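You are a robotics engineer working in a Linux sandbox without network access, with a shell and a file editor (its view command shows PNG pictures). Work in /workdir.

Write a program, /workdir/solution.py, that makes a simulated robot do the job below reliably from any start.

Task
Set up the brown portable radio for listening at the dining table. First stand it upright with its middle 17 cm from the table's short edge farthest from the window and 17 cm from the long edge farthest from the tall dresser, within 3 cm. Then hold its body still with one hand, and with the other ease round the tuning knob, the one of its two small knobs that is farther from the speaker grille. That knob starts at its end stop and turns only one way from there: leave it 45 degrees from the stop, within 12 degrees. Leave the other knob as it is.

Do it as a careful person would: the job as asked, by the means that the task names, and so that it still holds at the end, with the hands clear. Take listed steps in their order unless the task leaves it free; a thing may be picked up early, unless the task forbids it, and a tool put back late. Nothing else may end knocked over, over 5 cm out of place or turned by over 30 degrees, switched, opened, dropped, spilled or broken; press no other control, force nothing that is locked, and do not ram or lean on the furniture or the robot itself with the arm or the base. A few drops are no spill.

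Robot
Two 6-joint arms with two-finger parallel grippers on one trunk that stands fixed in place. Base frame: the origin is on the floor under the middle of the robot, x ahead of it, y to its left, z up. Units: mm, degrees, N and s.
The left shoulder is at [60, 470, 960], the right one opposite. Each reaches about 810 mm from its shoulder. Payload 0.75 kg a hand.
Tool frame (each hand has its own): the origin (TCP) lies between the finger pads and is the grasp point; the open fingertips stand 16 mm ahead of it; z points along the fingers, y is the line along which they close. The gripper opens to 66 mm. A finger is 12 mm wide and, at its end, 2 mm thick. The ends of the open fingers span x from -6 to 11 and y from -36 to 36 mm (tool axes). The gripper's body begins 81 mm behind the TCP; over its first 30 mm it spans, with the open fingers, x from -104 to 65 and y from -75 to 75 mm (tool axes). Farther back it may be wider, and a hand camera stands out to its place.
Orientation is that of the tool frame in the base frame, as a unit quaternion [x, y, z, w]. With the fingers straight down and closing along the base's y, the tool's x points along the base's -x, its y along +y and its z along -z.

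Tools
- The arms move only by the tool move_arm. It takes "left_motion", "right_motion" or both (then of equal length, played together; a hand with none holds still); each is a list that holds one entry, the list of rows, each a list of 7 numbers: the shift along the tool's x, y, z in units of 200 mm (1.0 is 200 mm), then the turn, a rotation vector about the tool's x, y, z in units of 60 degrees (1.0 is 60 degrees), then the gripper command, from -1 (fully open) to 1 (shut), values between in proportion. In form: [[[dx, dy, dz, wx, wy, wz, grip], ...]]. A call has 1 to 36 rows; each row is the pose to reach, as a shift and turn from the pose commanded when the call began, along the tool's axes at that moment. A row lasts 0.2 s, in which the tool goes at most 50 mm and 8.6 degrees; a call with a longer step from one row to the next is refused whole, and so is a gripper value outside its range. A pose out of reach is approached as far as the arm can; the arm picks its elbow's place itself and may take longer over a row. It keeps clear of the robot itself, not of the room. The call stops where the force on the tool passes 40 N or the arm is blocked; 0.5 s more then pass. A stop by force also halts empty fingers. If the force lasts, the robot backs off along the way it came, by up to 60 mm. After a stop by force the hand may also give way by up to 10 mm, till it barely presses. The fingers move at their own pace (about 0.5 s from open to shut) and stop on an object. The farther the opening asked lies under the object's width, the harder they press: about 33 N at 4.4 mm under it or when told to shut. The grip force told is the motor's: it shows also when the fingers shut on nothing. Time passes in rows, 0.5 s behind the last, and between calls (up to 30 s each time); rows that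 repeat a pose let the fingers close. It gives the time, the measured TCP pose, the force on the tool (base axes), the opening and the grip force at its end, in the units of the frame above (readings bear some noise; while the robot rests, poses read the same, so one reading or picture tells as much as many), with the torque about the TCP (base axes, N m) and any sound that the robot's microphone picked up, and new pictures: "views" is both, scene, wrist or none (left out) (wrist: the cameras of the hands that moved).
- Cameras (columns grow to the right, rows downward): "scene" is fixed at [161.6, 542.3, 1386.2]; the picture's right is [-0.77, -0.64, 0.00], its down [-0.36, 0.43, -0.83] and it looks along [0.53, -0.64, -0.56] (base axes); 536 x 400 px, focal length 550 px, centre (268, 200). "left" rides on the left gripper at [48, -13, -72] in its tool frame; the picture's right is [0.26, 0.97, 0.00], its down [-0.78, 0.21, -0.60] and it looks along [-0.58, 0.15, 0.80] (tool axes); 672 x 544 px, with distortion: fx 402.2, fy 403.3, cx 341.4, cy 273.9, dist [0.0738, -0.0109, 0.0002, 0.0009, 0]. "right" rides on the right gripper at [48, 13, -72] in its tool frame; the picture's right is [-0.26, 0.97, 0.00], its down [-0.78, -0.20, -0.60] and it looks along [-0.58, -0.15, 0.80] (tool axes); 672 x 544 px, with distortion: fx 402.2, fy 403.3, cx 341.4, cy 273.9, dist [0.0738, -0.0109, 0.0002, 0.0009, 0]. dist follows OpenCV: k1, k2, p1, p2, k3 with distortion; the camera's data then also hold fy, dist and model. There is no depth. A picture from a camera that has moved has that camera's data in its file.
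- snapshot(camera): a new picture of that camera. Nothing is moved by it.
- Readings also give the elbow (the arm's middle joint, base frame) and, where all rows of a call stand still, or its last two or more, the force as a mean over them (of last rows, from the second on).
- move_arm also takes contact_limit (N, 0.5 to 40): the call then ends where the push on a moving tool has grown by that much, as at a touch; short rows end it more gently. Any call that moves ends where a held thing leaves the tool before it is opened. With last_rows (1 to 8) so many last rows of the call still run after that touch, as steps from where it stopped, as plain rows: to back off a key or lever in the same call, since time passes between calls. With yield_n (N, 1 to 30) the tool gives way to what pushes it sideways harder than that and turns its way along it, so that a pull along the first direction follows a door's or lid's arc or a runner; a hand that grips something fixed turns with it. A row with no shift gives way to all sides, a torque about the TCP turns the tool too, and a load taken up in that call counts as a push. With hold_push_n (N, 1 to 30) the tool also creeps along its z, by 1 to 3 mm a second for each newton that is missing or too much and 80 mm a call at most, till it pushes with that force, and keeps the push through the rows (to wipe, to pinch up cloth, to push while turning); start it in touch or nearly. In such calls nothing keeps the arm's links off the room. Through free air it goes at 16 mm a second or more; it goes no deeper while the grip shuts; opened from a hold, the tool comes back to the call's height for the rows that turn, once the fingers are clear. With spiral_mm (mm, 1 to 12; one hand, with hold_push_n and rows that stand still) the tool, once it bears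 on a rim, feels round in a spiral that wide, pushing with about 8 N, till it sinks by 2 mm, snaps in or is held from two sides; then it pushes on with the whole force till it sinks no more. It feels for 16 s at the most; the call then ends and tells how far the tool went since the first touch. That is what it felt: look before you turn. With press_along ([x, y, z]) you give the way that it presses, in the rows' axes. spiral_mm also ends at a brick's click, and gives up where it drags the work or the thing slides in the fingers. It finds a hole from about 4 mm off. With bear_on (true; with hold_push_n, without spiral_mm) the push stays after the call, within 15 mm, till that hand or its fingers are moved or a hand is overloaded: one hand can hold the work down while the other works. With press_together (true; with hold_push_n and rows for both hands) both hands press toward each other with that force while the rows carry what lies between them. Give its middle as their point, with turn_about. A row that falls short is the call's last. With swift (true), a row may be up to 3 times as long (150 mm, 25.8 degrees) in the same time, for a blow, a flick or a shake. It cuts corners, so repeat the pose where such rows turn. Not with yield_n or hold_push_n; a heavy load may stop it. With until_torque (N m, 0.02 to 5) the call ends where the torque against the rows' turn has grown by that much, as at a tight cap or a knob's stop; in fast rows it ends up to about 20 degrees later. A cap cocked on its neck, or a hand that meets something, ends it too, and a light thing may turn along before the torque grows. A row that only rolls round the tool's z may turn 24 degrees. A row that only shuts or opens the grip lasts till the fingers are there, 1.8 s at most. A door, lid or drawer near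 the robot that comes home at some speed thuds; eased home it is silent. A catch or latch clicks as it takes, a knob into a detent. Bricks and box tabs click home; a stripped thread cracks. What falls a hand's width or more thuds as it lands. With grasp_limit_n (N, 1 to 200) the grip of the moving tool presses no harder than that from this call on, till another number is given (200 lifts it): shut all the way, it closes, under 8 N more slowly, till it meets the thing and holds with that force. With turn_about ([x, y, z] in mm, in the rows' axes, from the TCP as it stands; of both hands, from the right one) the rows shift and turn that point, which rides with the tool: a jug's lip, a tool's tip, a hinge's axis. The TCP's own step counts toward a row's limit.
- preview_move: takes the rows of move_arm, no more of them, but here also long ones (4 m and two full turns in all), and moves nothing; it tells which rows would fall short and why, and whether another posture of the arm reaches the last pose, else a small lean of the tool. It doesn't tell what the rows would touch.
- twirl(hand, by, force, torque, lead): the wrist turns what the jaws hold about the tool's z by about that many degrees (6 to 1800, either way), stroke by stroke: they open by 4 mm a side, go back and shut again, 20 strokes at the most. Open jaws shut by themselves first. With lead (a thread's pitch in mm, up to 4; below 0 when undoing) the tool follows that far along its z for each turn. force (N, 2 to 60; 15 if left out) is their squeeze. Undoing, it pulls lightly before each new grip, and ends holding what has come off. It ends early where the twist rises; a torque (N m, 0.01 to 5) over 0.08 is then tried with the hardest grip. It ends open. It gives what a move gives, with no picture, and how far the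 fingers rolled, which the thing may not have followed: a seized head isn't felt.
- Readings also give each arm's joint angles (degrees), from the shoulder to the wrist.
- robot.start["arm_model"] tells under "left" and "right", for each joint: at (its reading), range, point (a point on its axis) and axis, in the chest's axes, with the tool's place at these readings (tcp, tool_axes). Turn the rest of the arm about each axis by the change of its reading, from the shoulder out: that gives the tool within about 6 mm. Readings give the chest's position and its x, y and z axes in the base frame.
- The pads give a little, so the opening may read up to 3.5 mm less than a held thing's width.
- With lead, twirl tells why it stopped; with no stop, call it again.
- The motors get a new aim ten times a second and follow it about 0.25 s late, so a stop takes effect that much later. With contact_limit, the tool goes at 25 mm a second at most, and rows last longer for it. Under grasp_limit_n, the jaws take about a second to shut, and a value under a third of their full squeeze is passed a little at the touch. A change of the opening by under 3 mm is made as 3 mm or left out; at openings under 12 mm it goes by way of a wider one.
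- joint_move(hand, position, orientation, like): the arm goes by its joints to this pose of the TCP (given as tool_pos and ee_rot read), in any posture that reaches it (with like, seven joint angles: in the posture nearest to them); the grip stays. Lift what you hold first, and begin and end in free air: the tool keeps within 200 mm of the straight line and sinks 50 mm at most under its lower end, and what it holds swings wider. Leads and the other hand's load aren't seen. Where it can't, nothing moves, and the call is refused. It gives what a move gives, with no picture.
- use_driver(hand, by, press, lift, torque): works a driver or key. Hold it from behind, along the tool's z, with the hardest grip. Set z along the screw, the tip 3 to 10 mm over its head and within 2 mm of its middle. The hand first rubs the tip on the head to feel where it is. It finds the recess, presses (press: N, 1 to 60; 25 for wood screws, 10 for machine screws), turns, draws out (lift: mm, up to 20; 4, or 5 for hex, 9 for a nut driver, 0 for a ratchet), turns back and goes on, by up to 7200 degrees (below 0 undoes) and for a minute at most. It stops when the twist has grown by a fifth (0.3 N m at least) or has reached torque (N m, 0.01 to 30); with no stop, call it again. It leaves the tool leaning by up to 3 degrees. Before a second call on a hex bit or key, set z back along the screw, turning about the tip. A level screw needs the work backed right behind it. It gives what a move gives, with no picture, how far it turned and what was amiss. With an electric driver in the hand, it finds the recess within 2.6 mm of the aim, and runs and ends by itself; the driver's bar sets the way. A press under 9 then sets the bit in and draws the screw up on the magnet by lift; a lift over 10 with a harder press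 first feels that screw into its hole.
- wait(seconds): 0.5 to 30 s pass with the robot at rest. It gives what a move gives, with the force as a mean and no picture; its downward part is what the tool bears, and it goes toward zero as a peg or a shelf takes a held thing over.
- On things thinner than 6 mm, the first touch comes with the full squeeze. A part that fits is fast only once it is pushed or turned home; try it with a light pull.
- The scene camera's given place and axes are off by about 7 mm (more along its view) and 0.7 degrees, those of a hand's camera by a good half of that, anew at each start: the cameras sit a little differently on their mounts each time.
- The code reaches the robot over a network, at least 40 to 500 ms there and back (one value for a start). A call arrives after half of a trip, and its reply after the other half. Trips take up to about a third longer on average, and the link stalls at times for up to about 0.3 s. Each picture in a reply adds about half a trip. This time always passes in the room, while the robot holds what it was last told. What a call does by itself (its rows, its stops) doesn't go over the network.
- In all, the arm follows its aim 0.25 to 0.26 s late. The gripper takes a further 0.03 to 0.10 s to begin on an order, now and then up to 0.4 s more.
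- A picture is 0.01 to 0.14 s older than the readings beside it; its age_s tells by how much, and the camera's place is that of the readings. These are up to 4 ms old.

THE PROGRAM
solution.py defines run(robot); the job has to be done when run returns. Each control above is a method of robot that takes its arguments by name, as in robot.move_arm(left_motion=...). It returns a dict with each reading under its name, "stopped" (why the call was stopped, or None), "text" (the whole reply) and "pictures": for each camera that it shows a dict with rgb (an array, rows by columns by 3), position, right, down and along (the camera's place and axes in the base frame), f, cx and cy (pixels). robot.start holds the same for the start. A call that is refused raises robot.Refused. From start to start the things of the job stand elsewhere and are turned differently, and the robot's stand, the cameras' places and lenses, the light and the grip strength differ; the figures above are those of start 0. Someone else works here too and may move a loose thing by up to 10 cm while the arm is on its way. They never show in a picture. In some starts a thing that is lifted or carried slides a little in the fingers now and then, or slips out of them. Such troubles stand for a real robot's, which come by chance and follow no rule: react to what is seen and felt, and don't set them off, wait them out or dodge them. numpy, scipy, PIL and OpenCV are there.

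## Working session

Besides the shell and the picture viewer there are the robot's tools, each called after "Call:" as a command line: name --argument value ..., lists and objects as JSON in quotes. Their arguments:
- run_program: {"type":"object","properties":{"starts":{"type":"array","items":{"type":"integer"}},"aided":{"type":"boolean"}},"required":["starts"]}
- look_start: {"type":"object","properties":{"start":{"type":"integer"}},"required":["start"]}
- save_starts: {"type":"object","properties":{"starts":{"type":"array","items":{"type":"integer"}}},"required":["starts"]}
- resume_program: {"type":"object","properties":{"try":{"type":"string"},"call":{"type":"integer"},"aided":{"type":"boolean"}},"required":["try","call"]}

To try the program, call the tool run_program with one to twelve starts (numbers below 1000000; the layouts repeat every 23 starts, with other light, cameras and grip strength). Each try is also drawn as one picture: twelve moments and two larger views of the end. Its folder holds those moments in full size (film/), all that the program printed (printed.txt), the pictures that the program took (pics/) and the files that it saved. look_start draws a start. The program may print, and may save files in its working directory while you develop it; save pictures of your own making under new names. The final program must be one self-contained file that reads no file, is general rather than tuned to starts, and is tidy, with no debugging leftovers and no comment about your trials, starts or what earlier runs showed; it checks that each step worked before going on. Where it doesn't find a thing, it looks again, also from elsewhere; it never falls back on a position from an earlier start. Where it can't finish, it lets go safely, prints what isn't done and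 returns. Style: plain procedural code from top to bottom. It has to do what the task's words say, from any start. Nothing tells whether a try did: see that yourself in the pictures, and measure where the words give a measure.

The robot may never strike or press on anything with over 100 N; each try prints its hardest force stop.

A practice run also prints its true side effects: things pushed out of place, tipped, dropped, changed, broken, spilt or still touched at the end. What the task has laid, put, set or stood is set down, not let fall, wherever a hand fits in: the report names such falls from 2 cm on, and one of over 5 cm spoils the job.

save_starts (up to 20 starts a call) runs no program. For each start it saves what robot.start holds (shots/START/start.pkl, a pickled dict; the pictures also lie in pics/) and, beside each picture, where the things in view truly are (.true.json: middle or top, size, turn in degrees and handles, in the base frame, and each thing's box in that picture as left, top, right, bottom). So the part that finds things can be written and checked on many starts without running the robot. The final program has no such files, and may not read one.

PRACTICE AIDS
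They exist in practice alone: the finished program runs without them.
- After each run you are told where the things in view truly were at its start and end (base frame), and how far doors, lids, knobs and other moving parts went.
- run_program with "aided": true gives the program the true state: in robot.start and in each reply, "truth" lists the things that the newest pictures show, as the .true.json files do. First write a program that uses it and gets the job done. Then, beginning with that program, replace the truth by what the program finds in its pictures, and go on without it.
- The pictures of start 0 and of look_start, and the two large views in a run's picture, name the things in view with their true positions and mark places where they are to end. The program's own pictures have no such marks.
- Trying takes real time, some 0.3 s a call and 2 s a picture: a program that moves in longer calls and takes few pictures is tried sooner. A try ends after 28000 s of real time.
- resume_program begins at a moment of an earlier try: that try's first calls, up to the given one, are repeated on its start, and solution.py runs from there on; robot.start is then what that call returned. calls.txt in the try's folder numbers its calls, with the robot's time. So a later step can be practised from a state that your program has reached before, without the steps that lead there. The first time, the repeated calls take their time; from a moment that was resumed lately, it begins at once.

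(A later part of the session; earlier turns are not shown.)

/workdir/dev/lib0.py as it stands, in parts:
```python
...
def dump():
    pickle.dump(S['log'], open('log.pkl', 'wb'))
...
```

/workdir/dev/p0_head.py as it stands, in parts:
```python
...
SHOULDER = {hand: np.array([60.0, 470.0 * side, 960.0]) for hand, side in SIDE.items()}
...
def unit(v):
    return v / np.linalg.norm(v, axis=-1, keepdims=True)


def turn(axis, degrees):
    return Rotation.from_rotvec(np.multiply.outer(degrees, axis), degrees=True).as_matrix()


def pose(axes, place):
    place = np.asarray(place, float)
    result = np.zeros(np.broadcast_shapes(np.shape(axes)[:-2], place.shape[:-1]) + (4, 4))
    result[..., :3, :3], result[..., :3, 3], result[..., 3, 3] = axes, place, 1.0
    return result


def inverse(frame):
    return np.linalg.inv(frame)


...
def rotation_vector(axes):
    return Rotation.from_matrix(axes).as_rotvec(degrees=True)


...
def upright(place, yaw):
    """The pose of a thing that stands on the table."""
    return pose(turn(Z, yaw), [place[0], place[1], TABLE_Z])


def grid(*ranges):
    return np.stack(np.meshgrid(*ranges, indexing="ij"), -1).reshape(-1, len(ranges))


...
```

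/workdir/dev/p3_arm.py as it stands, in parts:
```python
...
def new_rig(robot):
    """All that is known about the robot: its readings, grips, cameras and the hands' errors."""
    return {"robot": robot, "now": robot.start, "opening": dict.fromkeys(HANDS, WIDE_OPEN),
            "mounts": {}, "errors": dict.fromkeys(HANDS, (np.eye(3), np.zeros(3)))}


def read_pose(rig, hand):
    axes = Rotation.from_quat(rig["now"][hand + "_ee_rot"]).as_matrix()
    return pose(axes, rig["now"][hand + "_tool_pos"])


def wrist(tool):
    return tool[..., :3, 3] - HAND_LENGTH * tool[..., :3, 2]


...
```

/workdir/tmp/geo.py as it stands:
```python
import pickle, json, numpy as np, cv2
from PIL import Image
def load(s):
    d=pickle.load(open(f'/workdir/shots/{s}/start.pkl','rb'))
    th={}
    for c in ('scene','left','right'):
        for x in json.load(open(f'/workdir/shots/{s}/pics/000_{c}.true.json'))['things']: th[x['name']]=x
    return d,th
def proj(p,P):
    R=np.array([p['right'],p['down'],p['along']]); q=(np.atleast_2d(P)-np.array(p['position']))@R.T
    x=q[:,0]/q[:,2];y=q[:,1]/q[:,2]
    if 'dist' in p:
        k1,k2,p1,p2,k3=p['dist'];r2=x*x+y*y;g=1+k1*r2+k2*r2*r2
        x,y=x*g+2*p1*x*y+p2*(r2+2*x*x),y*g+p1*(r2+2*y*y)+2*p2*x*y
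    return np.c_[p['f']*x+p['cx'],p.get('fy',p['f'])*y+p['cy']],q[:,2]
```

```bash
cd /workdir && cat solution.py tmp/kin.py tmp/t7.py tmp/t8.py tmp/n.sh tmp/sheet.py; ls runs runs/*/ | head -120; cat shots/0/pics/*scene.true.json | head -80
```

```text
import numpy as np, pickle
from scipy.spatial.transform import Rotation
np.set_printoptions(precision=1,suppress=True)
def run(robot):
    S={'r':robot.wait(seconds=0.5)}
    out=open('notes.txt','w'); L=[(None,S['r'])]
    u=np.array([417,-288,0.]); u/=np.linalg.norm(u)
    def step(h,d,w=(0,0,0),n=2,g=1,**kw):
        R0=Rotation.from_quat(S['r'][h+'_ee_rot']); R=R0.as_matrix(); v=np.r_[R.T@np.array(d,float)/200,R.T@np.array(w,float)/60]
        rows=[[*(v*(k+1)/n),g] for k in range(n)]
        p0=np.array(S['r'][h+'_tool_pos'])
        r=S['r']=robot.move_arm(**{h+'_motion':[[[float(x) for x in q] for q in rows]]},**kw); L.append((v,r))
        F=np.array(r[h+'_ft_force']); m=np.array(r[h+'_tool_pos'])-p0
        print(np.array([d@u,d[2]]),n,'moved',np.array([m@u,m[2]]),'z',r[h+'_tool_pos'][2],'Fr,z',np.array([F@u,F[2]]),r[h+'_wrist_torque'],r[h+'_joint angles'],(r['stopped'] or '')[:20],file=out)
        return r['stopped']
    for k in range(26):
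        if step('left',-3*u): break
    pickle.dump(L,open('steps.pkl','wb'))
from ev import *
from geo import load
from scipy.optimize import least_squares
M=load(0)[0]['arm_model']
def fk(h,q):
    m=M[h]; T=np.eye(4)
    for a,p,ax,v in zip(m['at'],m['point'],m['axis'],q):
        if not any(ax): continue
        R=turn(unit(np.array(ax)),v-a); T=T@pose(R,np.array(p)-R@p)
    return pose(np.eye(3),[0,0,960])@T@pose(Rotation.from_matrix(np.array(m['tool_axes']).T).as_matrix(),m['tcp'])
def ik(h,T,q0):
    def f(q):
        D=fk(h,np.insert(q,2,0)); return np.r_[D[:3,3]-T[:3,3],3*rotation_vector(D[:3,:3]@T[:3,:3].T)]
    r=least_squares(f,np.delete(q0,2)); return np.insert(r.x,2,0),np.linalg.norm(r.fun)
if __name__=='__main__':
  np.set_printoptions(precision=0,suppress=True,linewidth=200)
  for g in ((453,-141),(523,-141),(453,0),(453,71),(453,142),(523,0),(488,106),(523,142)):
    for yaw in (0,12,24):
        R=upright(g,yaw); out=[]
        for roll in (-25,25):
            T=R@pose(turn(X,roll)@turn(Y,-64)@FINGERS_DOWN,TUNING_KNOB+[-5,0,0])
            q,e=ik('right',T,np.array([60,30,0,100,-85,50,115.])); out.append(q)
        print(g,yaw,np.delete(out[0],2),np.delete(out[1],2))
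from kin import *
np.set_printoptions(precision=2,suppress=True,linewidth=220,floatmode='fixed')
def jac(h,q):
    T=fk(h,q); J=[]
    for k in (0,1,3,4,5,6):
        d=np.array(q,float); d[k]+=1e-3; U=fk(h,d); J.append(np.r_[(U[:3,3]-T[:3,3])/1000,np.radians(rotation_vector(U[:3,:3]@T[:3,:3].T))]/np.radians(1e-3))
    return np.array(J).T
if __name__=='__main__':
  L=pickle.load(open('../runs/007_start4/steps.pkl','rb')); h='left'
  cmd=None
  for v,r in L:
    q=np.array(r[h+'_joint angles']); T=tool_of(r,h); q,_=ik(h,T,q); tau=-jac(h,q).T@np.r_[r[h+'_ft_force'],r[h+'_wrist_torque']]
    if cmd is None: cmd=T
    else: cmd=cmd@pose(Rotation.from_rotvec(v[3:]*60,degrees=True).as_matrix(),v[:3]*200)
    if r['stopped']: cmd=T
    qc,_=ik(h,cmd,q)
    print('tau',tau,'lag if accum',np.delete(qc-q,2),(cmd[:3,3]-T[:3,3]).round(),'STOP' if r['stopped'] else '')
  print(np.delete(q,2)); print(jac(h,q)[:3])
from t7 import *
np.set_printoptions(precision=1,suppress=True,linewidth=220,floatmode='fixed')
h='left'
for run,sl in (('009_start3',slice(0,17)),('010_start3',slice(0,20)),('008_start4',slice(0,9))):
  print(run)
  for v,r in pickle.load(open(f'../runs/{run}/steps.pkl','rb'))[sl]:
    q=np.array(r[h+'_joint angles']); J=jac(h,q); Jv=J[:3]; F=np.array(r[h+'_ft_force']); Tq=np.array(r[h+'_wrist_torque'])
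    T=fk(h,q); w=-0.2*T[:3,2]; Jw=Jv+np.cross(J[3:].T,w).T
    A=np.linalg.solve(Jv[:,:3],Jv@Jv.T@F); B=Jw[:,:3].T@F; C=Jv[:,:3].T@F+J[3:,:3].T@Tq
    W=np.array([0,0,-1.])
    print(q[[1,3]],'ls',A,'wrist',B,'tcp',C,'per N', (10*np.linalg.solve(Jv[:,:3],Jv@Jv.T@W))[1:],(10*Jw[:,1:3].T@W),(10*Jv[:,1:3].T@W))
#!/bin/bash
sed -e 's/place_radio/P/g; s/carry_radio/C/g; s/glide<//; s/play<//; s/\[.stops so far[^]]*\]//; s/ T \[[^]]*\]//; s/\.0\b//g; s/  */ /g' $1/notes.txt | cut -c1-${2:-200}
import sys, pickle, numpy as np, cv2
from PIL import Image
def sheet(ims, out, cols=3, w=536):
    h=int(w*544/672); L=[]
    for t,im in ims:
        im=cv2.resize(np.ascontiguousarray(im),(w,h),interpolation=cv2.INTER_AREA); cv2.putText(im,t,(5,20),0,0.6,(0,255,0),2); L.append(im)
    while len(L)%cols: L.append(np.zeros_like(L[0]))
    Image.fromarray(np.vstack([np.hstack(L[i:i+cols]) for i in range(0,len(L),cols)])).save(out)
if __name__=='__main__':
    log=pickle.load(open(sys.argv[1]+'/log.pkl','rb'))
    want=sys.argv[2].split(',')
    ims=[(f"{i} {e['tag']} {c}",p['rgb']) for i,e in enumerate(log) for c,p in e['pictures'].items() if f"{e['tag']}:{c}" in want or e['tag'] in want or c in want or f"{i}:{c}" in want]
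    sheet(ims,'/workdir/tmp/a.png',int(sys.argv[3]) if len(sys.argv)>3 else 3,int(sys.argv[4]) if len(sys.argv)>4 else 536)
runs:
003_start0
004_start1
004_start15
004_start16
004_start22
004_start4
004_start8
005_start2
005_start4
006_start4
007_start4
008_start4
009_start3
010_start3

runs/003_start0/:
calls.txt
film
film.png
log.pkl
pics
printed.txt
solution.py

runs/004_start1/:
calls.txt
film
film.png
log.pkl
pics
printed.txt
solution.py

runs/004_start15/:
calls.txt
film
film.png
log.pkl
pics
printed.txt
solution.py

runs/004_start16/:
calls.txt
film
film.png
log.pkl
pics
printed.txt
solution.py

runs/004_start22/:
calls.txt
film
film.png
log.pkl
pics
printed.txt
solution.py

runs/004_start4/:
calls.txt
film
film.png
log.pkl
pics
printed.txt
solution.py

runs/004_start8/:
calls.txt
film
film.png
log.pkl
pics
printed.txt
solution.py

runs/005_start2/:
calls.txt
film
film.png
log.pkl
notes.txt
pics
printed.txt
solution.py

runs/005_start4/:
calls.txt
film
film.png
log.pkl
notes.txt
pics
printed.txt
solution.py

runs/006_start4/:
calls.txt
film
film.png
notes.txt
pics
printed.txt
solution.py

runs/007_start4/:
calls.txt
film
film.png
notes.txt
printed.txt
solution.py
steps.pkl

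runs/008_start4/:
calls.txt
film
{"time_s": 0.0, "things": [{"name": "radio", "centre": [600.0, 59.0, 856.0], "size": [260.0, 86.0, 192.0], "yaw": -90.0, "tilt": 0, "foot_top_z": [760.0, 952.0], "handles": [[600.0, 59.0, 944.0]], "box": [174, 187, 322, 356]}, {"name": "dining table", "top": [1096.0, 318.0, 760.0], "size": [1420.0, 820.0], "yaw": -135.0}, {"name": "radio tuning knob", "centre": [548.0, -40.0, 816.0], "handles": [[547.0, -40.0, 816.0]], "moves": "turns", "axis": [1.0, 0.0, 0.0], "pivot": [557.0, -40.0, 816.0], "now": 0.0, "shut_open": [0.0, 270.0], "box": [309, 251, 326, 270]}, {"name": "radio volume knob", "centre": [548.0, 7.0, 816.0], "handles": [[547.0, 7.0, 816.0]], "moves": "turns", "axis": [1.0, 0.0, 0.0], "pivot": [557.0, 7.0, 816.0], "now": 0.0, "shut_open": [0.0, 270.0], "box": [291, 266, 309, 285]}]}
```

View /workdir/start0/pics/000_scene.png

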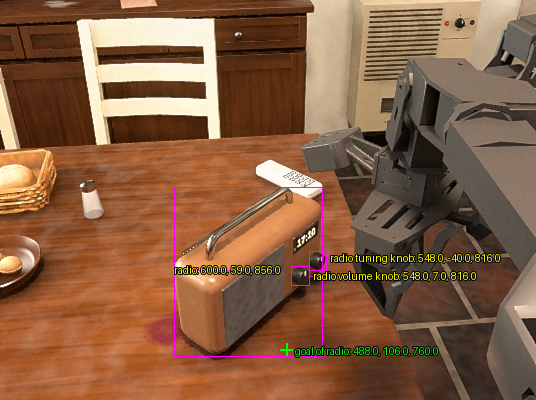

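```bash
cd /workdir && for r in 007_start4 008_start4 009_start3 010_start3; do echo == $r; cut -c1-190 runs/$r/notes.txt | head -24; done; cat tmp/ev.py | head -40
```

```text
== 007_start4
[0, 0, 20] (0, 0, 0) 3 moved [-3.   1.   1.6] [ 1.2  1.3 -0.4] z 945.1 F [-22.6, 14.5, -14.4] [-0.24, -0.4, 0.1] 
[0, 0, 20] (0, 0, 0) 3 moved [ 0.3 -0.4 14.1] [0.3 0.5 0. ] z 959.2 F [-19.2, 11.2, -15.9] [-0.24, -0.37, 0.06] 
[0, 0, 20] (0, 0, 0) 3 moved [-0.8  0.2 13.9] [ 0.4  0.5 -0.1] z 973.1 F [-14.4, 7.9, -17.9] [-0.21, -0.34, 0.07] 
[0, 0, 0] (0, 0, 0) 2 moved [0.  0.1 0.1] [0. 0. 0.] z 973.2 F [-15.3, 8.1, -17.7] [-0.26, -0.39, 0.08] 
[-50, 0, 0] (0, 0, 0) 6 moved [-16.    0.9 -30. ] [ 1.7  2.6 -0.1] z 943.2 F [-23.5, 12.5, -9.4] [-0.12, -0.18, 0.15] ['stops so far: 1, the hardest at 40 N', 'stopped in row 4 (left hand): 
[-50, 0, 0] (0, 0, 0) 6 moved [-41.7   0.8   0.7] [-0.5 -0.6  0.1] z 943.9 F [16.7, -11.3, 3.6] [0.04, 0.25, -0.12] ['stops so far: 1, the hardest at 40 N']
[0, -50, 0] (0, 0, 0) 6 moved [  6.3 -39.7  16.3] [-0.3 -1.4  1.2] z 960.2 F [-14.3, 19.5, 2.2] [-0.29, -0.18, 0.12] ['stops so far: 1, the hardest at 40 N']
[0, 0, 0] [0, 0, 10] 6 moved [ 3.4 -1.8  0.7] [ 0.1 -0.2  9.8] z 960.9 F [13.3, -1.0, 15.1] [-0.01, 0.4, -0.12] ['stops so far: 1, the hardest at 40 N']
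[0, 0, 20] (0, 0, 0) 3 moved [-9.7 -1.1 -0.7] [ 1.6  1.8 -0.6] z 960.2 F [-17.8, 19.0, -11.6] [-0.25, -0.31, 0.07] ['stops so far: 1, the hardest at 40 N']
[0, 0, 10] (0, 0, 0) 2 moved [-4.9 -4.6  1.4] [ 0.6  0.8 -0.7] z 961.6 F [-17.1, 14.5, -15.2] [-0.16, -0.19, 0.0] ['stops so far: 1, the hardest at 40 N']
[-4, 0, 0] (0, 0, 0) 2 moved [-1.5 -0.6 -2.7] [0.1 0.1 0.3] z 958.9 F [9.1, -7.8, -4.8] [0.34, 0.33, -0.06] ['stops so far: 1, the hardest at 40 N']
[-4, 0, 0] (0, 0, 0) 2 moved [-3.7 -1.1 -5.1] [ 0.2  0.2 -0.1] z 953.8 F [16.3, -15.1, -5.6] [0.37, 0.26, -0.09] ['stops so far: 1, the hardest at 40 N']
[0, 0, 10] (0, 0, 0) 2 moved [-2.5  2.3 -0.5] [0.9 0.8 0.1] z 953.3 F [-5.2, 5.3, -17.9] [-0.22, -0.24, 0.0] ['stops so far: 1, the hardest at 40 N']
[0, 0, 0] [0, 2, 0] 2 moved [-0.6 -0.7 10.4] [-0.8  1.2 -0.1] z 963.7 F [-13.2, 11.2, -17.0] [-0.01, -0.45, 0.06] ['stops so far: 1, the hardest at 40 N']
[0, 0, 10] (0, 0, 0) 2 moved [0.  0.3 6.4] [ 0.1  0.2 -0.2] z 970.1 F [-10.4, 8.4, -17.7] [-0.07, -0.42, 0.01] ['stops so far: 1, the hardest at 40 N']
[50, 0, 0] (0, 0, 0) 6 moved [51.1  0.8 14.8] [-0.7 -0.7  0.3] z 984.9 F [-28.1, 21.0, -19.1] [0.02, -0.36, 0.11] ['stops so far: 1, the hardest at 40 N']
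[0, 0, -20] (0, 0, 0) 3 moved [ 0.   1.3 -9.1] [1.1 0.7 0. ] z 975.8 F [-13.1, 10.3, -11.6] [-0.19, -0.24, 0.08] ['stops so far: 2, the hardest at 40 N', 'stopped in row 1 (left hand): the f
[0, 0, 20] (0, 0, 0) 3 moved [-0.9  2.5  7.3] [ 1.1  0.9 -0.1] z 983.1 F [0.7, -0.1, -5.3] [-0.03, -0.09, 0.06] ['stops so far: 3, the hardest at 40 N', 'stopped in row 3 (left hand): the fo
[0, 0, -10] (0, 0, 0) 3 moved [ -1.    1.  -18.1] [0.7 0.8 0.2] z 965.0 F [10.3, -7.1, -4.3] [0.27, 0.21, -0.04] ['stops so far: 3, the hardest at 40 N']
[0, 0, -10] (0, 0, 0) 3 moved [  0.6   0.1 -10.1] [ 0.1 -0.1 -0.1] z 954.9 F [9.4, -7.2, -3.6] [0.36, 0.16, -0.05] ['stops so far: 3, the hardest at 40 N']
== 008_start4
[0, 0, 20] (0, 0, 0) 4 moved [-3.1  0.8  2. ] [ 1.2  1.2 -0.3] z 945.5 F [-22.8, 14.7, -14.4] [-0.24, -0.4, 0.11] 
[0, 0, 20] (0, 0, 0) 4 moved [ 0.  -0.2 13.2] [ 0.4  0.6 -0.1] z 958.7 F [-18.9, 11.1, -16.0] [-0.24, -0.37, 0.06] 
[0, 0, 20] (0, 0, 0) 4 moved [-0.2  0.  15.3] [0.2 0.3 0. ] z 974.0 F [-15.9, 9.0, -17.8] [-0.21, -0.34, 0.07] 
[0, 0, 20] (0, 0, 0) 4 moved [ 0.8  0.7 18.9] [0. 0. 0.] z 992.9 F [-15.5, 9.8, -19.1] [-0.26, -0.38, 0.08] 
[0, 0, 20] (0, 0, 0) 4 moved [-0.2  0.5 22.4] [-0.1 -0.   0.2] z 1015.3 F [-18.5, 10.6, -19.9] [-0.27, -0.34, 0.1] 
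[0, 0, -20] (0, 0, 0) 4 moved [  2.7   0.  -14.5] [ 0.  -0.5  0.2] z 1000.8 F [11.4, -8.2, -3.5] [0.42, 0.1, -0.08] 
[0, 0, 20] (0, 0, 0) 4 moved [-2.2 -0.1 16.1] [-0.1  0.3 -0.2] z 1016.9 F [-19.2, 11.8, -19.4] [-0.25, -0.35, 0.07] 
[0, 0, -20] (0, 0, 0) 4 moved [  1.8   0.3 -15.3] [ 0.2 -0.2  0.2] z 1001.6 F [10.9, -6.9, -3.8] [0.33, 0.24, -0.04] 
[0, 0, 20] (0, 0, 0) 4 moved [-1.6 -0.1 18.1] [-0.1  0.1 -0.2] z 1019.7 F [-22.7, 14.4, -20.5] [-0.24, -0.35, 0.07] 
[0, 0, -4] (0, 0, 0) 2 moved [ 0.9 -0.3  0.8] [-0.1 -0.2  0.1] z 1020.5 F [8.6, -5.7, -2.0] [0.22, 0.26, -0.11] 
[0, 0, 4] (0, 0, 0) 2 moved [-0.6  0.2 -0.3] [ 0.   0.1 -0.1] z 1020.2 F [-15.3, 8.0, -17.0] [-0.24, -0.32, 0.1] 
[0, 0, -4] (0, 0, 0) 2 moved [ 0.2 -0.1 -0.1] [-0.1 -0.1  0.1] z 1020.1 F [2.9, -2.3, -5.8] [0.28, 0.26, -0.12] 
[0, 0, 4] (0, 0, 0) 2 moved [-0.2  0.1 -0.1] [ 0.1  0.1 -0.1] z 1020.0 F [-14.0, 8.6, -16.9] [-0.25, -0.34, 0.08] 
[-12, 9, 0] (0, 0, 0) 8 moved [ -7.1   6.9 -35.4] [2.6 3.1 0.1] z 984.6 F [-20.3, 12.5, -14.8] [-0.22, -0.34, 0.11] stopped in row 7 (left hand): the force on the tool passed its limit at 40
[-12, 9, 0] (0, 0, 0) 8 moved [-11.7   9.2 -39.9] [ 2.7  3.4 -0.2] z 944.7 F [-11.8, 5.9, -7.1] [-0.15, -0.38, 0.14] stopped in row 8 (left hand): the force on the tool passed its limit at 4
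[-12, 9, 0] (0, 0, 0) 8 moved [-10.9   0.8  -0.8] [-0.8  0.1 -0.2] z 943.9 F [21.6, -17.1, 3.5] [0.19, 0.14, -0.07] 
[12, -9, 0] (0, 0, 0) 8 moved [9.3 1.  0.7] [1.  0.1 0. ] z 944.6 F [-24.3, 15.8, -9.3] [-0.19, -0.15, 0.06] 
[-12, 9, 0] (0, 0, 0) 8 moved [-9.1  0.7 -0.7] [-0.9 -0.4  0. ] z 943.9 F [21.2, -15.6, 5.2] [0.24, 0.15, -0.14] 
[12, -9, 0] (0, 0, 0) 8 moved [10.5  0.3  1.1] [ 1.   0.1 -0.1] z 945.0 F [-24.2, 16.6, -8.9] [-0.22, -0.15, 0.01] 
[-12, 9, 0] (0, 0, 0) 8 moved [-9.5  0.7 -1.2] [-0.9 -0.2  0. ] z 943.8 F [20.5, -15.5, 3.8] [0.22, 0.17, -0.13] 
[-18, -24, 0] (0, 0, 0) 8 moved [-4.3 -2.8  1.9] [ 1.2 -0.7  1.6] z 945.7 F [21.1, -1.0, 6.8] [0.06, 0.38, -0.1] 
[18, 24, 0] (0, 0, 0) 8 moved [-0.6  3.6 -0.6] [-0.6  0.7 -1.8] z 945.1 F [-17.7, 7.7, -8.2] [0.06, -0.41, 0.1] 
[-18, -24, 0] (0, 0, 0) 8 moved [ 0.4 -2.3 -0.3] [ 0.6 -0.5  1.9] z 944.8 F [5.1, 9.7, 2.5] [0.03, 0.36, -0.15] 
[18, 24, 0] (0, 0, 0) 8 moved [-0.2  1.5 -0.4] [-0.8  0.7 -1.8] z 944.4 F [-20.2, 9.3, -8.7] [-0.01, -0.33, 0.14] 
== 009_start3
[0 0.0]    truth [477.0, 182.0, 856.0] 0.00 0 760.00 [0.0, 0.0]
[1 0.0]    truth [477.0, 182.0, 856.0] 0.00 0 760.00 [0.0, 0.0]
[1 0.0] mount left 1 0.62 [-4.1 -0.4 12.7]
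[2 0.0]    truth [477.0, 182.0, 856.0] 0.00 0 760.00 [0.0, 0.0]
[2 0.0] mount right 1 0.97 [ 4.9  1.6 -5. ]
[3 2.0]   play<glide<run left n=5 at [ 280.5  290.3 1097.3] err [ 4.7 -1.6 -2.7] [0.1 0.2 0. ] F [10.7, -6.8, 5.2] T [-0.27, -0.22, -0.06] gap 66.10 0.00 q [39, -13, 97, 0, 97, 39]  
[3 2.0]   play<glide<run right n=5 at [ 291.6  -44.  1089. ] err [  0.8  -0.1 -11. ] [-0.8  0.5  0. ] F [-2.0, -4.9, -8.1] T [0.21, -0.25, -0.03] gap 66.10 0.10 q [61, 32, 37, 0, 112, 61]  
[4 4.0]   play<glide<look_round left n=7 at [ 165.4  222.5 1117.9] err [-4.6  2.5 -2.1] [ 0.2 -0.4  0.4] F [-0.9, 3.4, -8.2] T [-0.3, -0.07, 0.07] gap 66.10 0.00 q [67, -16, 96, 0, 100, 33] 
[4 4.0]   play<glide<look_round right n=7 at [ 169.2 -216.1 1125.5] err [-0.8  3.9  5.5] [ 0.8 -0.7 -0.7] F [4.4, 11.8, 6.8] T [0.35, -0.09, -0.01] gap 66.10 0.10 q [67, -15, 94, 0, 100, 32]
[5 4.0]    truth [477.0, 182.0, 856.0] 0.00 0 760.00 [0.0, 0.0]
[6 4.0]    truth [477.0, 182.0, 856.0] 0.00 0 760.00 [0.0, 0.0]
[6 4.0] mount left 2 0.99 [-0.4  2.  -0.9]
[7 4.0]    truth [477.0, 182.0, 856.0] 0.00 0 760.00 [0.0, 0.0]
[7 4.0] mount right 2 0.96 [ 4.1  2.3 -4.7]
[7 4.0] search scene UNSURE 75 0.59 0.55 seen off [473.  184.5 768.2] [ 0.1 -0.3 -1.7]
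[7 4.0] search left sure 109 0.95 0.93 seen off [450.  161.2 742.5] [-1.2  4.5 -2.2]
[7 4.0] search right sure 65 0.75 0.77 seen off [493.8 184.6 767.6] [ 1.9  0.9 -2.9]
[7 4.0] survey [471.9 172.9] -2.55 goal [475.3  98.5] corner yaw -48.09 off [-3.4 74.3]
[8 9.2]   play<glide<reach left n=12 at [ 322.   253.6 1049.9] err [-2.1 -1.4  8.9] [-0.8 -0.2 -0.3] F [0.5, -1.0, 6.5] T [0.25, 0.13, 0.13] gap 66.10 0.00 q [46, -15, 111, -10, 65, -45]  
[9 9.2]    truth [477.0, 182.0, 856.0] 0.00 0 760.00 [0.0, 0.0]
[9 9.2] sight left sure 87 0.81 0.79 seen off [4.2 9.5 2.2] [ 0.2 -0.5  1.4] [5.2 1.5]
[10 11.0]   play<glide<reach left n=5 at [447.8 195.2 997.2] err [-4.   0.5 -7.4] [ 0.9  0.5 -0.6] F [-11.5, 4.6, -1.6] T [0.17, 0.2, -0.14] gap 36.00 0.00 q [28, 5, 105, 27, 38, -86]  
[11 12.0]   play<glide<reach left n=2 at [456.3 192.2 985.4] err [ 4.6 -2.5  5.8] [-0.3 -0.3  0.1] F [0.8, -0.4, 6.1] T [0.17, 0.24, -0.15] gap 36.00 0.10 q [28, 6, 105, 30, 35, -89]  
[12 13.0]   play<glide<reach left n=2 at [451.9 195.  974.9] err [ 0.2  0.3 -4.6] [-0.1  0.4  0.4] F [5.1, -2.2, 4.1] T [0.17, 0.27, -0.17] gap 36.00 0.10 q [28, 6, 107, 30, 34, -90]  
== 010_start3
[-3. -0.] 2 moved [-0.1 -0.1] z 1019.5 Fr,z [-3.8 -8.8] [-0.02, -0.03, 0.09] [30.1, 17.9, 0.0, 85.9, 27.0, 34.1, -85.4] 
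[-3. -0.] 2 moved [-2.8 -5.6] z 1013.9 Fr,z [ 8.9 -4.8] [0.26, 0.43, -0.21] [30.1, 17.9, 0.0, 86.7, 27.2, 34.0, -85.7] 
[-3. -0.] 2 moved [-2.8 -6.2] z 1007.7 Fr,z [16.  -7.1] [0.21, 0.4, -0.21] [30.1, 17.9, 0.0, 87.7, 27.4, 33.8, -85.9] 
[-3. -0.] 2 moved [-2.4 -5.2] z 1002.5 Fr,z [18.6 -8.4] [0.2, 0.44, -0.25] [30.0, 17.9, 0.0, 88.4, 27.8, 33.6, -86.4] 
[-3. -0.] 2 moved [-1.6 -4. ] z 998.5 Fr,z [22.3 -9.3] [0.2, 0.44, -0.24] [30.0, 17.9, 0.0, 89.0, 27.8, 33.4, -86.4] 
[-3. -0.] 2 moved [-2.6 -5. ] z 993.5 Fr,z [ 27.4 -11.9] [0.22, 0.43, -0.24] [30.0, 17.9, 0.0, 89.8, 28.0, 33.2, -86.6] 
[-3. -0.] 2 moved [-2.9 -5.6] z 987.9 Fr,z [ 30.5 -13.7] [0.21, 0.4, -0.22] [30.0, 17.9, 0.0, 90.7, 28.5, 32.9, -87.2] 
[-3. -0.] 2 moved [-2.4 -5.3] z 982.6 Fr,z [ 35.8 -15.3] [0.17, 0.41, -0.22] [29.9, 17.9, 0.0, 91.5, 28.8, 32.6, -87.6] 
[-3. -0.] 2 moved [-3.3 -9.2] z 973.4 Fr,z [-1.9 -6.5] [-0.26, -0.15, 0.2] [30.0, 18.3, 0.0, 92.3, 28.7, 32.7, -87.8] stopped in row 2 (le
import sys, pickle, glob, time, json
import numpy as np, cv2
from PIL import Image
for f in ('p0_head','p1_see','p2_table'):
    try: exec(open(f'/workdir/dev/{f}.py').read())
    except FileNotFoundError: pass
from sheet import sheet
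def tool_of(r,h): return pose(Rotation.from_quat(r[h+'_ee_rot']).as_matrix(), r[h+'_tool_pos'])
def views_of(log):
    acc={}; out=[]
    for i,e in enumerate(log):
        for c,p in e['pictures'].items():
            v=make_view(p); v['cam']=c; v['tag']=e['tag']; v['i']=i; v['truth']=e.get('truth'); v['r']=e['r']
            if c!='scene':
                T=tool_of(e['r'],c); a=acc.setdefault(c,dict(n=0,w=0,nom=inverse(T)@v['camera'])); gap=e['r'][c+'_finger_gap']
                if gap>65 and not (a['n']>=2 and a['q']>0.93):
                    a['n']+=1; a['w']=a['w']+v['cues']; a['m'],a['q']=fit_mount(v,a['w']/a['n'],a['nom'])
                v['camera']=T@a['m']; hide_fingers(v,a['m'],gap); v['mount']=a['m'];v['mq']=a['q']; v['nom']=a['nom']; v['tool']=T
            out.append(v)
    return out
def drawfit(v,cam,crop=True):
    im=np.clip(np.exp(v['light'])-15,0,255).astype(np.uint8); im[v['free']==0]//=2
    im=cv2.resize(im,None,fx=2,fy=2); P=radio_outline(cam[:3,3])[0]; uv=project(v,cam,P)*2+.5
    for a,b in uv:
        if abs(a)<3000 and abs(b)<3000: cv2.circle(im,(int(round(a)),int(round(b))),2,(0,255,0),-1)
    if crop:
        x0,y0=np.clip(uv.min(0)-40,0,[1100,900]).astype(int); x1,y1=np.clip(uv.max(0)+40,200,3000).astype(int)
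        if im[y0:y1,x0:x1].size: im=im[y0:y1,x0:x1]
    return im
def err(v,fit,T):
    true=inverse(T)@v['camera']; c=fit['camera']
    return rotation_vector(c[:3,:3]@true[:3,:3].T), c[:3,3]-true[:3,3]
def truth_pose(t): r=t['radio']; return upright(r['centre'],r['yaw']+90)
```

```bash
cd /workdir && cat > tmp/xlib.py <<'EOF'
import pickle
np.set_printoptions(precision=1,suppress=True,linewidth=200)
OUT=open('notes.txt','w'); L=[]
def torques(rig,h):
    w=wrist(read_pose(rig,h)); S=SHOULDER[h]; E=np.array(rig['now'][h+'_elbow']); ax=unit(np.cross(w-S,Z)); F=-np.array(rig['now'][h+'_ft_force'])
    return np.array([np.cross(w-S,F)@Z,np.cross(w-S,F)@ax,np.cross(w-E,F)@ax])/1000
def about(p,rv):
    R=Rotation.from_rotvec(rv,degrees=True).as_matrix(); return pose(R,p-R@p)
def jstep(rig,h,c=0,a=0,b=0,W=np.zeros(3),n=2,tag='',look=False,**kw):
    T=read_pose(rig,h); w=wrist(T); S=SHOULDER[h]; E=np.array(rig['now'][h+'_elbow']); ax=unit(np.cross(w-S,Z))
    path=[about(S,Z*c*s)@about(S,ax*a*s)@about(E,ax*b*s)@about(w,np.array(W)*s)@T for s in np.linspace(0,1,n+1)[1:]]
    steps=inverse(T)@np.array(path)
    rows=np.c_[steps[:,:3,3]/200,rotation_vector(steps[:,:3,:3])/60,np.ones(n)]
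    r=rig['now']=rig['robot'].move_arm(**{h+'_motion':[rows.round(5).tolist()]},**kw)
    L.append(((c,a,b,W),r)); T=read_pose(rig,h); w=wrist(T)
    tr=''
    if look:
        t=[t for t in rig['robot'].snapshot(camera='scene')['truth'] if t['name']=='radio']
        if t: t=t[0]; tr=f"TRUE {t['centre']} yaw {t['yaw']+90} tilt {t['tilt']} foot {t['foot_top_z'][0]}"
    print(tag,'cmd',np.array([c,a,b],float),'q',np.delete(r[h+'_joint angles'],2),'tau',torques(rig,h),'|F| %.0f'%np.linalg.norm(r[h+'_ft_force']),'r %.0f z %.0f'%(np.linalg.norm((T[:3,3]-S)[:2]),T[2,3]),'tilt',rotation_vector(T[:3,:3]@rig['R0'].T),'gap',r[h+'_finger_gap'],(r['stopped'] or '')[:12],tr,file=OUT,flush=True)
    return r['stopped']
def fix(rig,h,g=0.8,yaw=None):
    e=rotation_vector(rig['R0']@read_pose(rig,h)[:3,:3].T)*g
    return e
def dev_move(*a): pass
EOF
cat > tmp/x2.py <<'EOF'
def run(robot):
    rig=new_rig(robot); h='left'; rig['now']=robot.wait(seconds=0.5); rig['R0']=read_pose(rig,h)[:3,:3]; z0=read_pose(rig,h)[2,3]
    jstep(rig,h,look=True)
    for k in range(30):
        t=torques(rig,h)
        if read_pose(rig,h)[2,3]>z0+40: break
        b=np.clip((5.0-t[2])/5,0,0.6) if k<6 else 0
        if jstep(rig,h,a=1.0,b=b,W=fix(rig,h,0.5),tag='up',look=k%4==3): return
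    jstep(rig,h,look=True)
    for k in range(3):
        if jstep(rig,h,a=-1.0,tag='relax'): return
    for k in range(12):
        if read_pose(rig,h)[2,3]<z0+14: break
        t=torques(rig,h)
        if jstep(rig,h,a=-0.5*(t[1]>7),b=-1.0,W=fix(rig,h,0.8),tag='down'): return
    jstep(rig,h,look=True)
    for k in range(3):
        if jstep(rig,h,c=-2.0,W=fix(rig,h,0.8)+2*Z,tag='swing',n=4,look=True): return
    pickle.dump(L,open('steps.pkl','wb'))
EOF
cat > xb.sh <<'EOF'
#!/bin/bash
cat dev/p0_head.py dev/p3_arm.py tmp/xlib.py $1 > solution.py
EOF
chmod +x xb.sh; ./xb.sh tmp/x2.py; python3 -m py_compile solution.py
```

```text
(no output)
```

Call:
resume_program --try "005_start4" --call 18 --aided true

```text
start 4: the program ran to its end; ended at 26 s after 11 calls; force stops 1, the hardest at 40 N; side effects: radio is still touched; picture: runs/011_start4/film.png
truly, at the start (base frame, mm): radio middle [531.0, 116.0, 856.0], turned -90.0 degrees; dining table top [1061.0, 283.0, 760.0], turned -135.0 degrees; radio tuning knob middle [480.0, 17.0, 816.0], turned to 0.0 degrees (shut 0.0, open 270.0); radio volume knob middle [480.0, 64.0, 816.0], turned to 0.0 degrees (shut 0.0, open 270.0)
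truly, at the end (base frame, mm): radio middle [537.0, 113.0, 859.0], turned -90.0 degrees; radio tuning knob middle [484.0, 14.0, 822.0], turned to 0.0 degrees (shut 0.0, open 270.0); radio volume knob middle [484.0, 60.0, 821.0], turned to 0.0 degrees (shut 0.0, open 270.0); cordless phone middle [783.0, -146.0, 773.0], turned -95.0 degrees
truly, parts that move: radio tuning knob turns from 0 (shut) to 270 (open) degrees: 0 at the start, 0 to 0 on the way, 0 at the end; radio volume knob turns from 0 (shut) to 270 (open) degrees: 0 at the start, 0 to 0 on the way, 0 at the end
```

```bash
cd /workdir && cat runs/011_start4/notes.txt
```

```text
 cmd [0. 0. 0.] q [ 32.2  35.5  64.3  18.9  57.6 -68.6] tau [-0.1 -2.3  0.3] |F| 12 r 599 z 944 tilt [0. 0. 0.] gap 11.6  TRUE [536.0, 116.0, 857.0] yaw 0.0 tilt 3 foot 759.0
up cmd [0.  1.  0.6] q [ 32.3  35.5  64.2  18.7  57.7 -68.5] tau [-0.4  0.7  1.5] |F| 9 r 599 z 944 tilt [ 0.1 -0.1 -0.1] gap 11.7  
up cmd [0.  1.  0.6] q [ 32.3  35.5  63.9  18.4  57.9 -68.6] tau [0.8 4.5 5.3] |F| 24 r 599 z 945 tilt [ 0.2 -0.4 -0.4] gap 11.7  
up cmd [0. 1. 0.] q [ 32.3  35.5  63.7  18.3  57.9 -68.4] tau [0.2 8.  4.5] |F| 15 r 600 z 946 tilt [ 0.1 -0.5 -0.4] gap 11.6  
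up cmd [0.  1.  0.1] q [ 32.4  35.5  63.7  18.3  58.1 -68.3] tau [0.4 9.6 5.6] |F| 19 r 600 z 946 tilt [ 0.3 -0.3 -0.2] gap 11.6  TRUE [537.0, 114.0, 859.0] yaw 0.0 tilt 2 foot 760.0
up cmd [0. 1. 0.] q [ 32.4  35.5  63.6  18.3  58.2 -68.2] tau [ 0.3 12.4  4.7] |F| 25 r 600 z 946 tilt [ 0.2 -0.3 -0.1] gap 11.6  
up cmd [0.  1.  0.1] q [ 32.4  35.5  63.4  18.4  58.4 -68.1] tau [ 0.6 14.3  5.9] |F| 28 r 600 z 947 tilt [ 0.1 -0.1 -0.2] gap 11.6  
up cmd [0. 1. 0.] q [ 32.4  35.7  63.4  18.3  58.5 -67.9] tau [1.  1.5 1.2] |F| 5 r 600 z 945 tilt [ 0.3  0.1 -0.1] gap 11.7 stopped in r 
```

```bash
cd /workdir/tmp && python3 - <<'EOF'
from geo import load
import numpy as np
M=load(0)[0]['arm_model']
for h in ('left','right'):
    for k,v in M[h].items(): print(h,k,v)
EOF
cat > t9.py <<'EOF'
from kin import *
np.set_printoptions(precision=0,suppress=True,linewidth=200)
LAY={0:(600,59,488,106),1:(523,-64,453,71),2:(600,-22,453,71),3:(477,182,488,106),4:(531,116,453,71),5:(520,-13,453,71),6:(455,110,453,0),7:(455,-18,453,71),8:(523,237,488,106),9:(456,-1,523,0),10:(600,216,453,71),11:(581,-3,488,35),12:(537,-1,453,-71),13:(544,23,453,-70),14:(521,199,453,71),15:(567,22,453,-141),16:(636,170,488,106),17:(523,28,523,142),18:(571,215,488,106),19:(384,69,453,71),20:(554,154,488,106),21:(503,191,453,71),22:(568,91,453,71)}
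def hg(hand,f,s):
    side=SIDE[hand]
    axes=turn(Y,-f)@turn(X,-s*side)@turn(Z,-90*side)@FINGERS_DOWN
    return pose(axes,HANDLE_Z*Z-axes@HANDLE_IN_FINGERS)
def geom(hand,T):
    arm=T[...,:3,3]-200*T[...,:3,2]-SHOULDER[hand]; L=np.linalg.norm(arm,axis=-1); r=np.hypot(arm[...,0],arm[...,1])
    slope=np.arcsin(arm[...,2]/L)-np.arccos(np.minimum(L/606,1)); az=np.arctan2(arm[...,1],arm[...,0])
    fx=np.stack([np.cos(slope)*np.cos(az),np.cos(slope)*np.sin(az),np.sin(slope)],-1); fy=np.stack([-np.sin(az),np.cos(az),0*az],-1); fz=np.cross(fx,fy)
    z=T[...,:3,2]; q5=np.degrees(np.arccos((z*fx).sum(-1))); q4=np.degrees(np.arctan2((z*fy).sum(-1),-(z*fz).sum(-1)))
    return r,L,q4,q5
if __name__=='__main__':
  for k,(x,y,gx,gy) in LAY.items():
    out=[]
    for hand in HANDS:
        G=grid(np.arange(0,61,5),np.arange(-10,36,5)); g=hg(hand,G[:,0],G[:,1]); yaws=np.arange(0,61,5)
        a=geom(hand,upright((x,y),0)@g)
        best=(1e9,)
        for yaw in yaws:
            b=geom(hand,upright((gx,gy),yaw)@g)
            retr=np.maximum(a[0]-b[0],0); ext=np.maximum(b[0]-a[0],0)
            cost=3*retr+np.maximum(np.maximum(a[1],b[1])-530,0)**2/20+ext*np.maximum(b[1]-480,0)/40+abs(yaw-22)*.7+G[:,0]*.6+abs(G[:,1])*.3+np.maximum(25-np.minimum(a[3],b[3]),0)**2/4+np.maximum(np.maximum(abs(a[2]),abs(b[2]))-50,0)
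            i=np.argmin(cost)
            if cost[i]<best[0]: best=(cost[i],hand,G[i],yaw,np.array([v[i] for v in a]),np.array([v[i] for v in b]))
        out.append(best)
    b=min(out,key=lambda t:t[0]); print(k,'%.0f'%b[0],*b[1:])
EOF
python3 t9.py
```

```text
left at [50.58, 9.78, 0.0, 82.88, 0.04, 88.18, 50.47]
left range [[-175.0, 175.0], [-104.0, 70.0], [0.0, 0.0], [2.0, 178.0], [-175.0, 175.0], [-105.0, 126.0], [-175.0, 175.0]]
left point [[60.0, 470.0, -48.1], [60.0, 470.0, 0.0], [60.0, 470.0, 0.0], [129.6, 385.3, 285.5], [256.5, 230.9, 276.2], [319.9, 153.8, 271.6], [318.9, 154.9, 166.8]]
left axis [[0.0, 0.0, -1.0], [0.7726, 0.6349, 0.0], [0.0, 0.0, 0.0], [0.7726, 0.6349, 0.0], [-0.6343, 0.7717, 0.0465], [0.7725, 0.635, -0.0008], [0.0099, -0.0109, 0.9999]]
left slides [False, False, False, False, False, False, False]
left tcp [318.0, 155.9, 71.9]
left tool_axes [[-1.0, 0.0012, 0.0092], [0.0013, 0.9999, 0.0109], [-0.0091, 0.0109, -0.9999]]
right at [52.17, 18.39, 0.0, 75.79, 0.25, 86.55, 51.98]
right range [[-175.0, 175.0], [-104.0, 70.0], [0.0, 0.0], [2.0, 178.0], [-175.0, 175.0], [-105.0, 126.0], [-175.0, 175.0]]
right point [[60.0, -470.0, -48.0], [60.0, -470.0, 0.0], [60.0, -470.0, 0.0], [152.7, -350.6, 265.9], [275.1, -193.1, 251.3], [336.2, -114.3, 244.1], [335.1, -115.1, 139.3]]
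right axis [[0.0, 0.0, 1.0], [-0.7898, 0.6134, 0.0], [0.0, 0.0, 0.0], [-0.7898, 0.6134, 0.0], [0.6117, 0.7877, -0.0728], [-0.7896, 0.6136, 0.0043], [-0.0112, -0.0074, -0.9999]]
right slides [False, False, False, False, False, False, False]
right tcp [334.1, -115.8, 44.3]
right tool_axes [[-0.9999, -0.0021, 0.0104], [-0.0022, 1.0, -0.0074], [-0.0104, -0.0074, -0.9999]]
0 65 left [55 15] 45 [524. 533.  51.  28.] [523. 532.  59.  76.]
1 51 right [50 -5] 40 [527. 539. -52.  58.] [527. 539. -38.  34.]
2 88 right [50 30] 50 [535. 544. -10.  18.] [534. 543.  57.  42.]
3 14 left [ 0 35] 25 [452. 476. -37.  61.] [461. 485. -25.  43.]
4 24 left [25 10] 25 [503. 529.  10.  53.] [506. 532.  24.  65.]
5 40 right [50 15] 25 [512. 524. -48.  35.] [514. 526. -26.  23.]
6 55 left [ 0 35] 30 [466. 489. -35.  57.] [501. 523. -10.  42.]
7 42 left [45 10] 35 [522. 536.  43.  50.] [522. 537.  48.  74.]
8 11 left [ 0 25] 25 [487. 515. -25.  71.] [488. 516. -14.  56.]
9 36 right [45  5] 25 [520. 535. -45.  54.] [522. 537. -22.  34.]
10 22 left [25 10] 25 [507. 533.   2.  53.] [506. 532.  24.  65.]
11 77 right [45 35] 40 [536. 545.   8.  20.] [534. 544.  55.  45.]
12 45 left [35 35] 5 [523. 536. -12.  28.] [523. 536.  17.  29.]
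13 58 left [35 35] 0 [512. 526. -17.  27.] [520. 534.   7.  27.]
14 14 left [ 5 20] 25 [489. 519. -18.  66.] [492. 522.  -3.  58.]
15 318 left [45 35] 0 [513. 523. -12.  17.] [568. 577.  26.  32.]
16 36 left [50  0] 25 [519. 531.  46.  39.] [520. 532.  52.  73.]
17 50 left [45 15] 45 [509. 524.  38.  36.] [512. 526.  50.  67.]
18 20 left [20 15] 25 [489. 517.  -7.  53.] [491. 518.  15.  57.]
19 13 left [ 0 35] 25 [433. 459. -35.  49.] [455. 479. -22.  40.]
20 24 left [25 10] 25 [498. 525.   7.  52.] [502. 528.  23.  63.]
21 10 left [ 0 25] 20 [485. 513. -25.  68.] [486. 514. -14.  56.]
22 34 left [45  5] 25 [516. 531.  39.  44.] [515. 530.  47.  71.]
```

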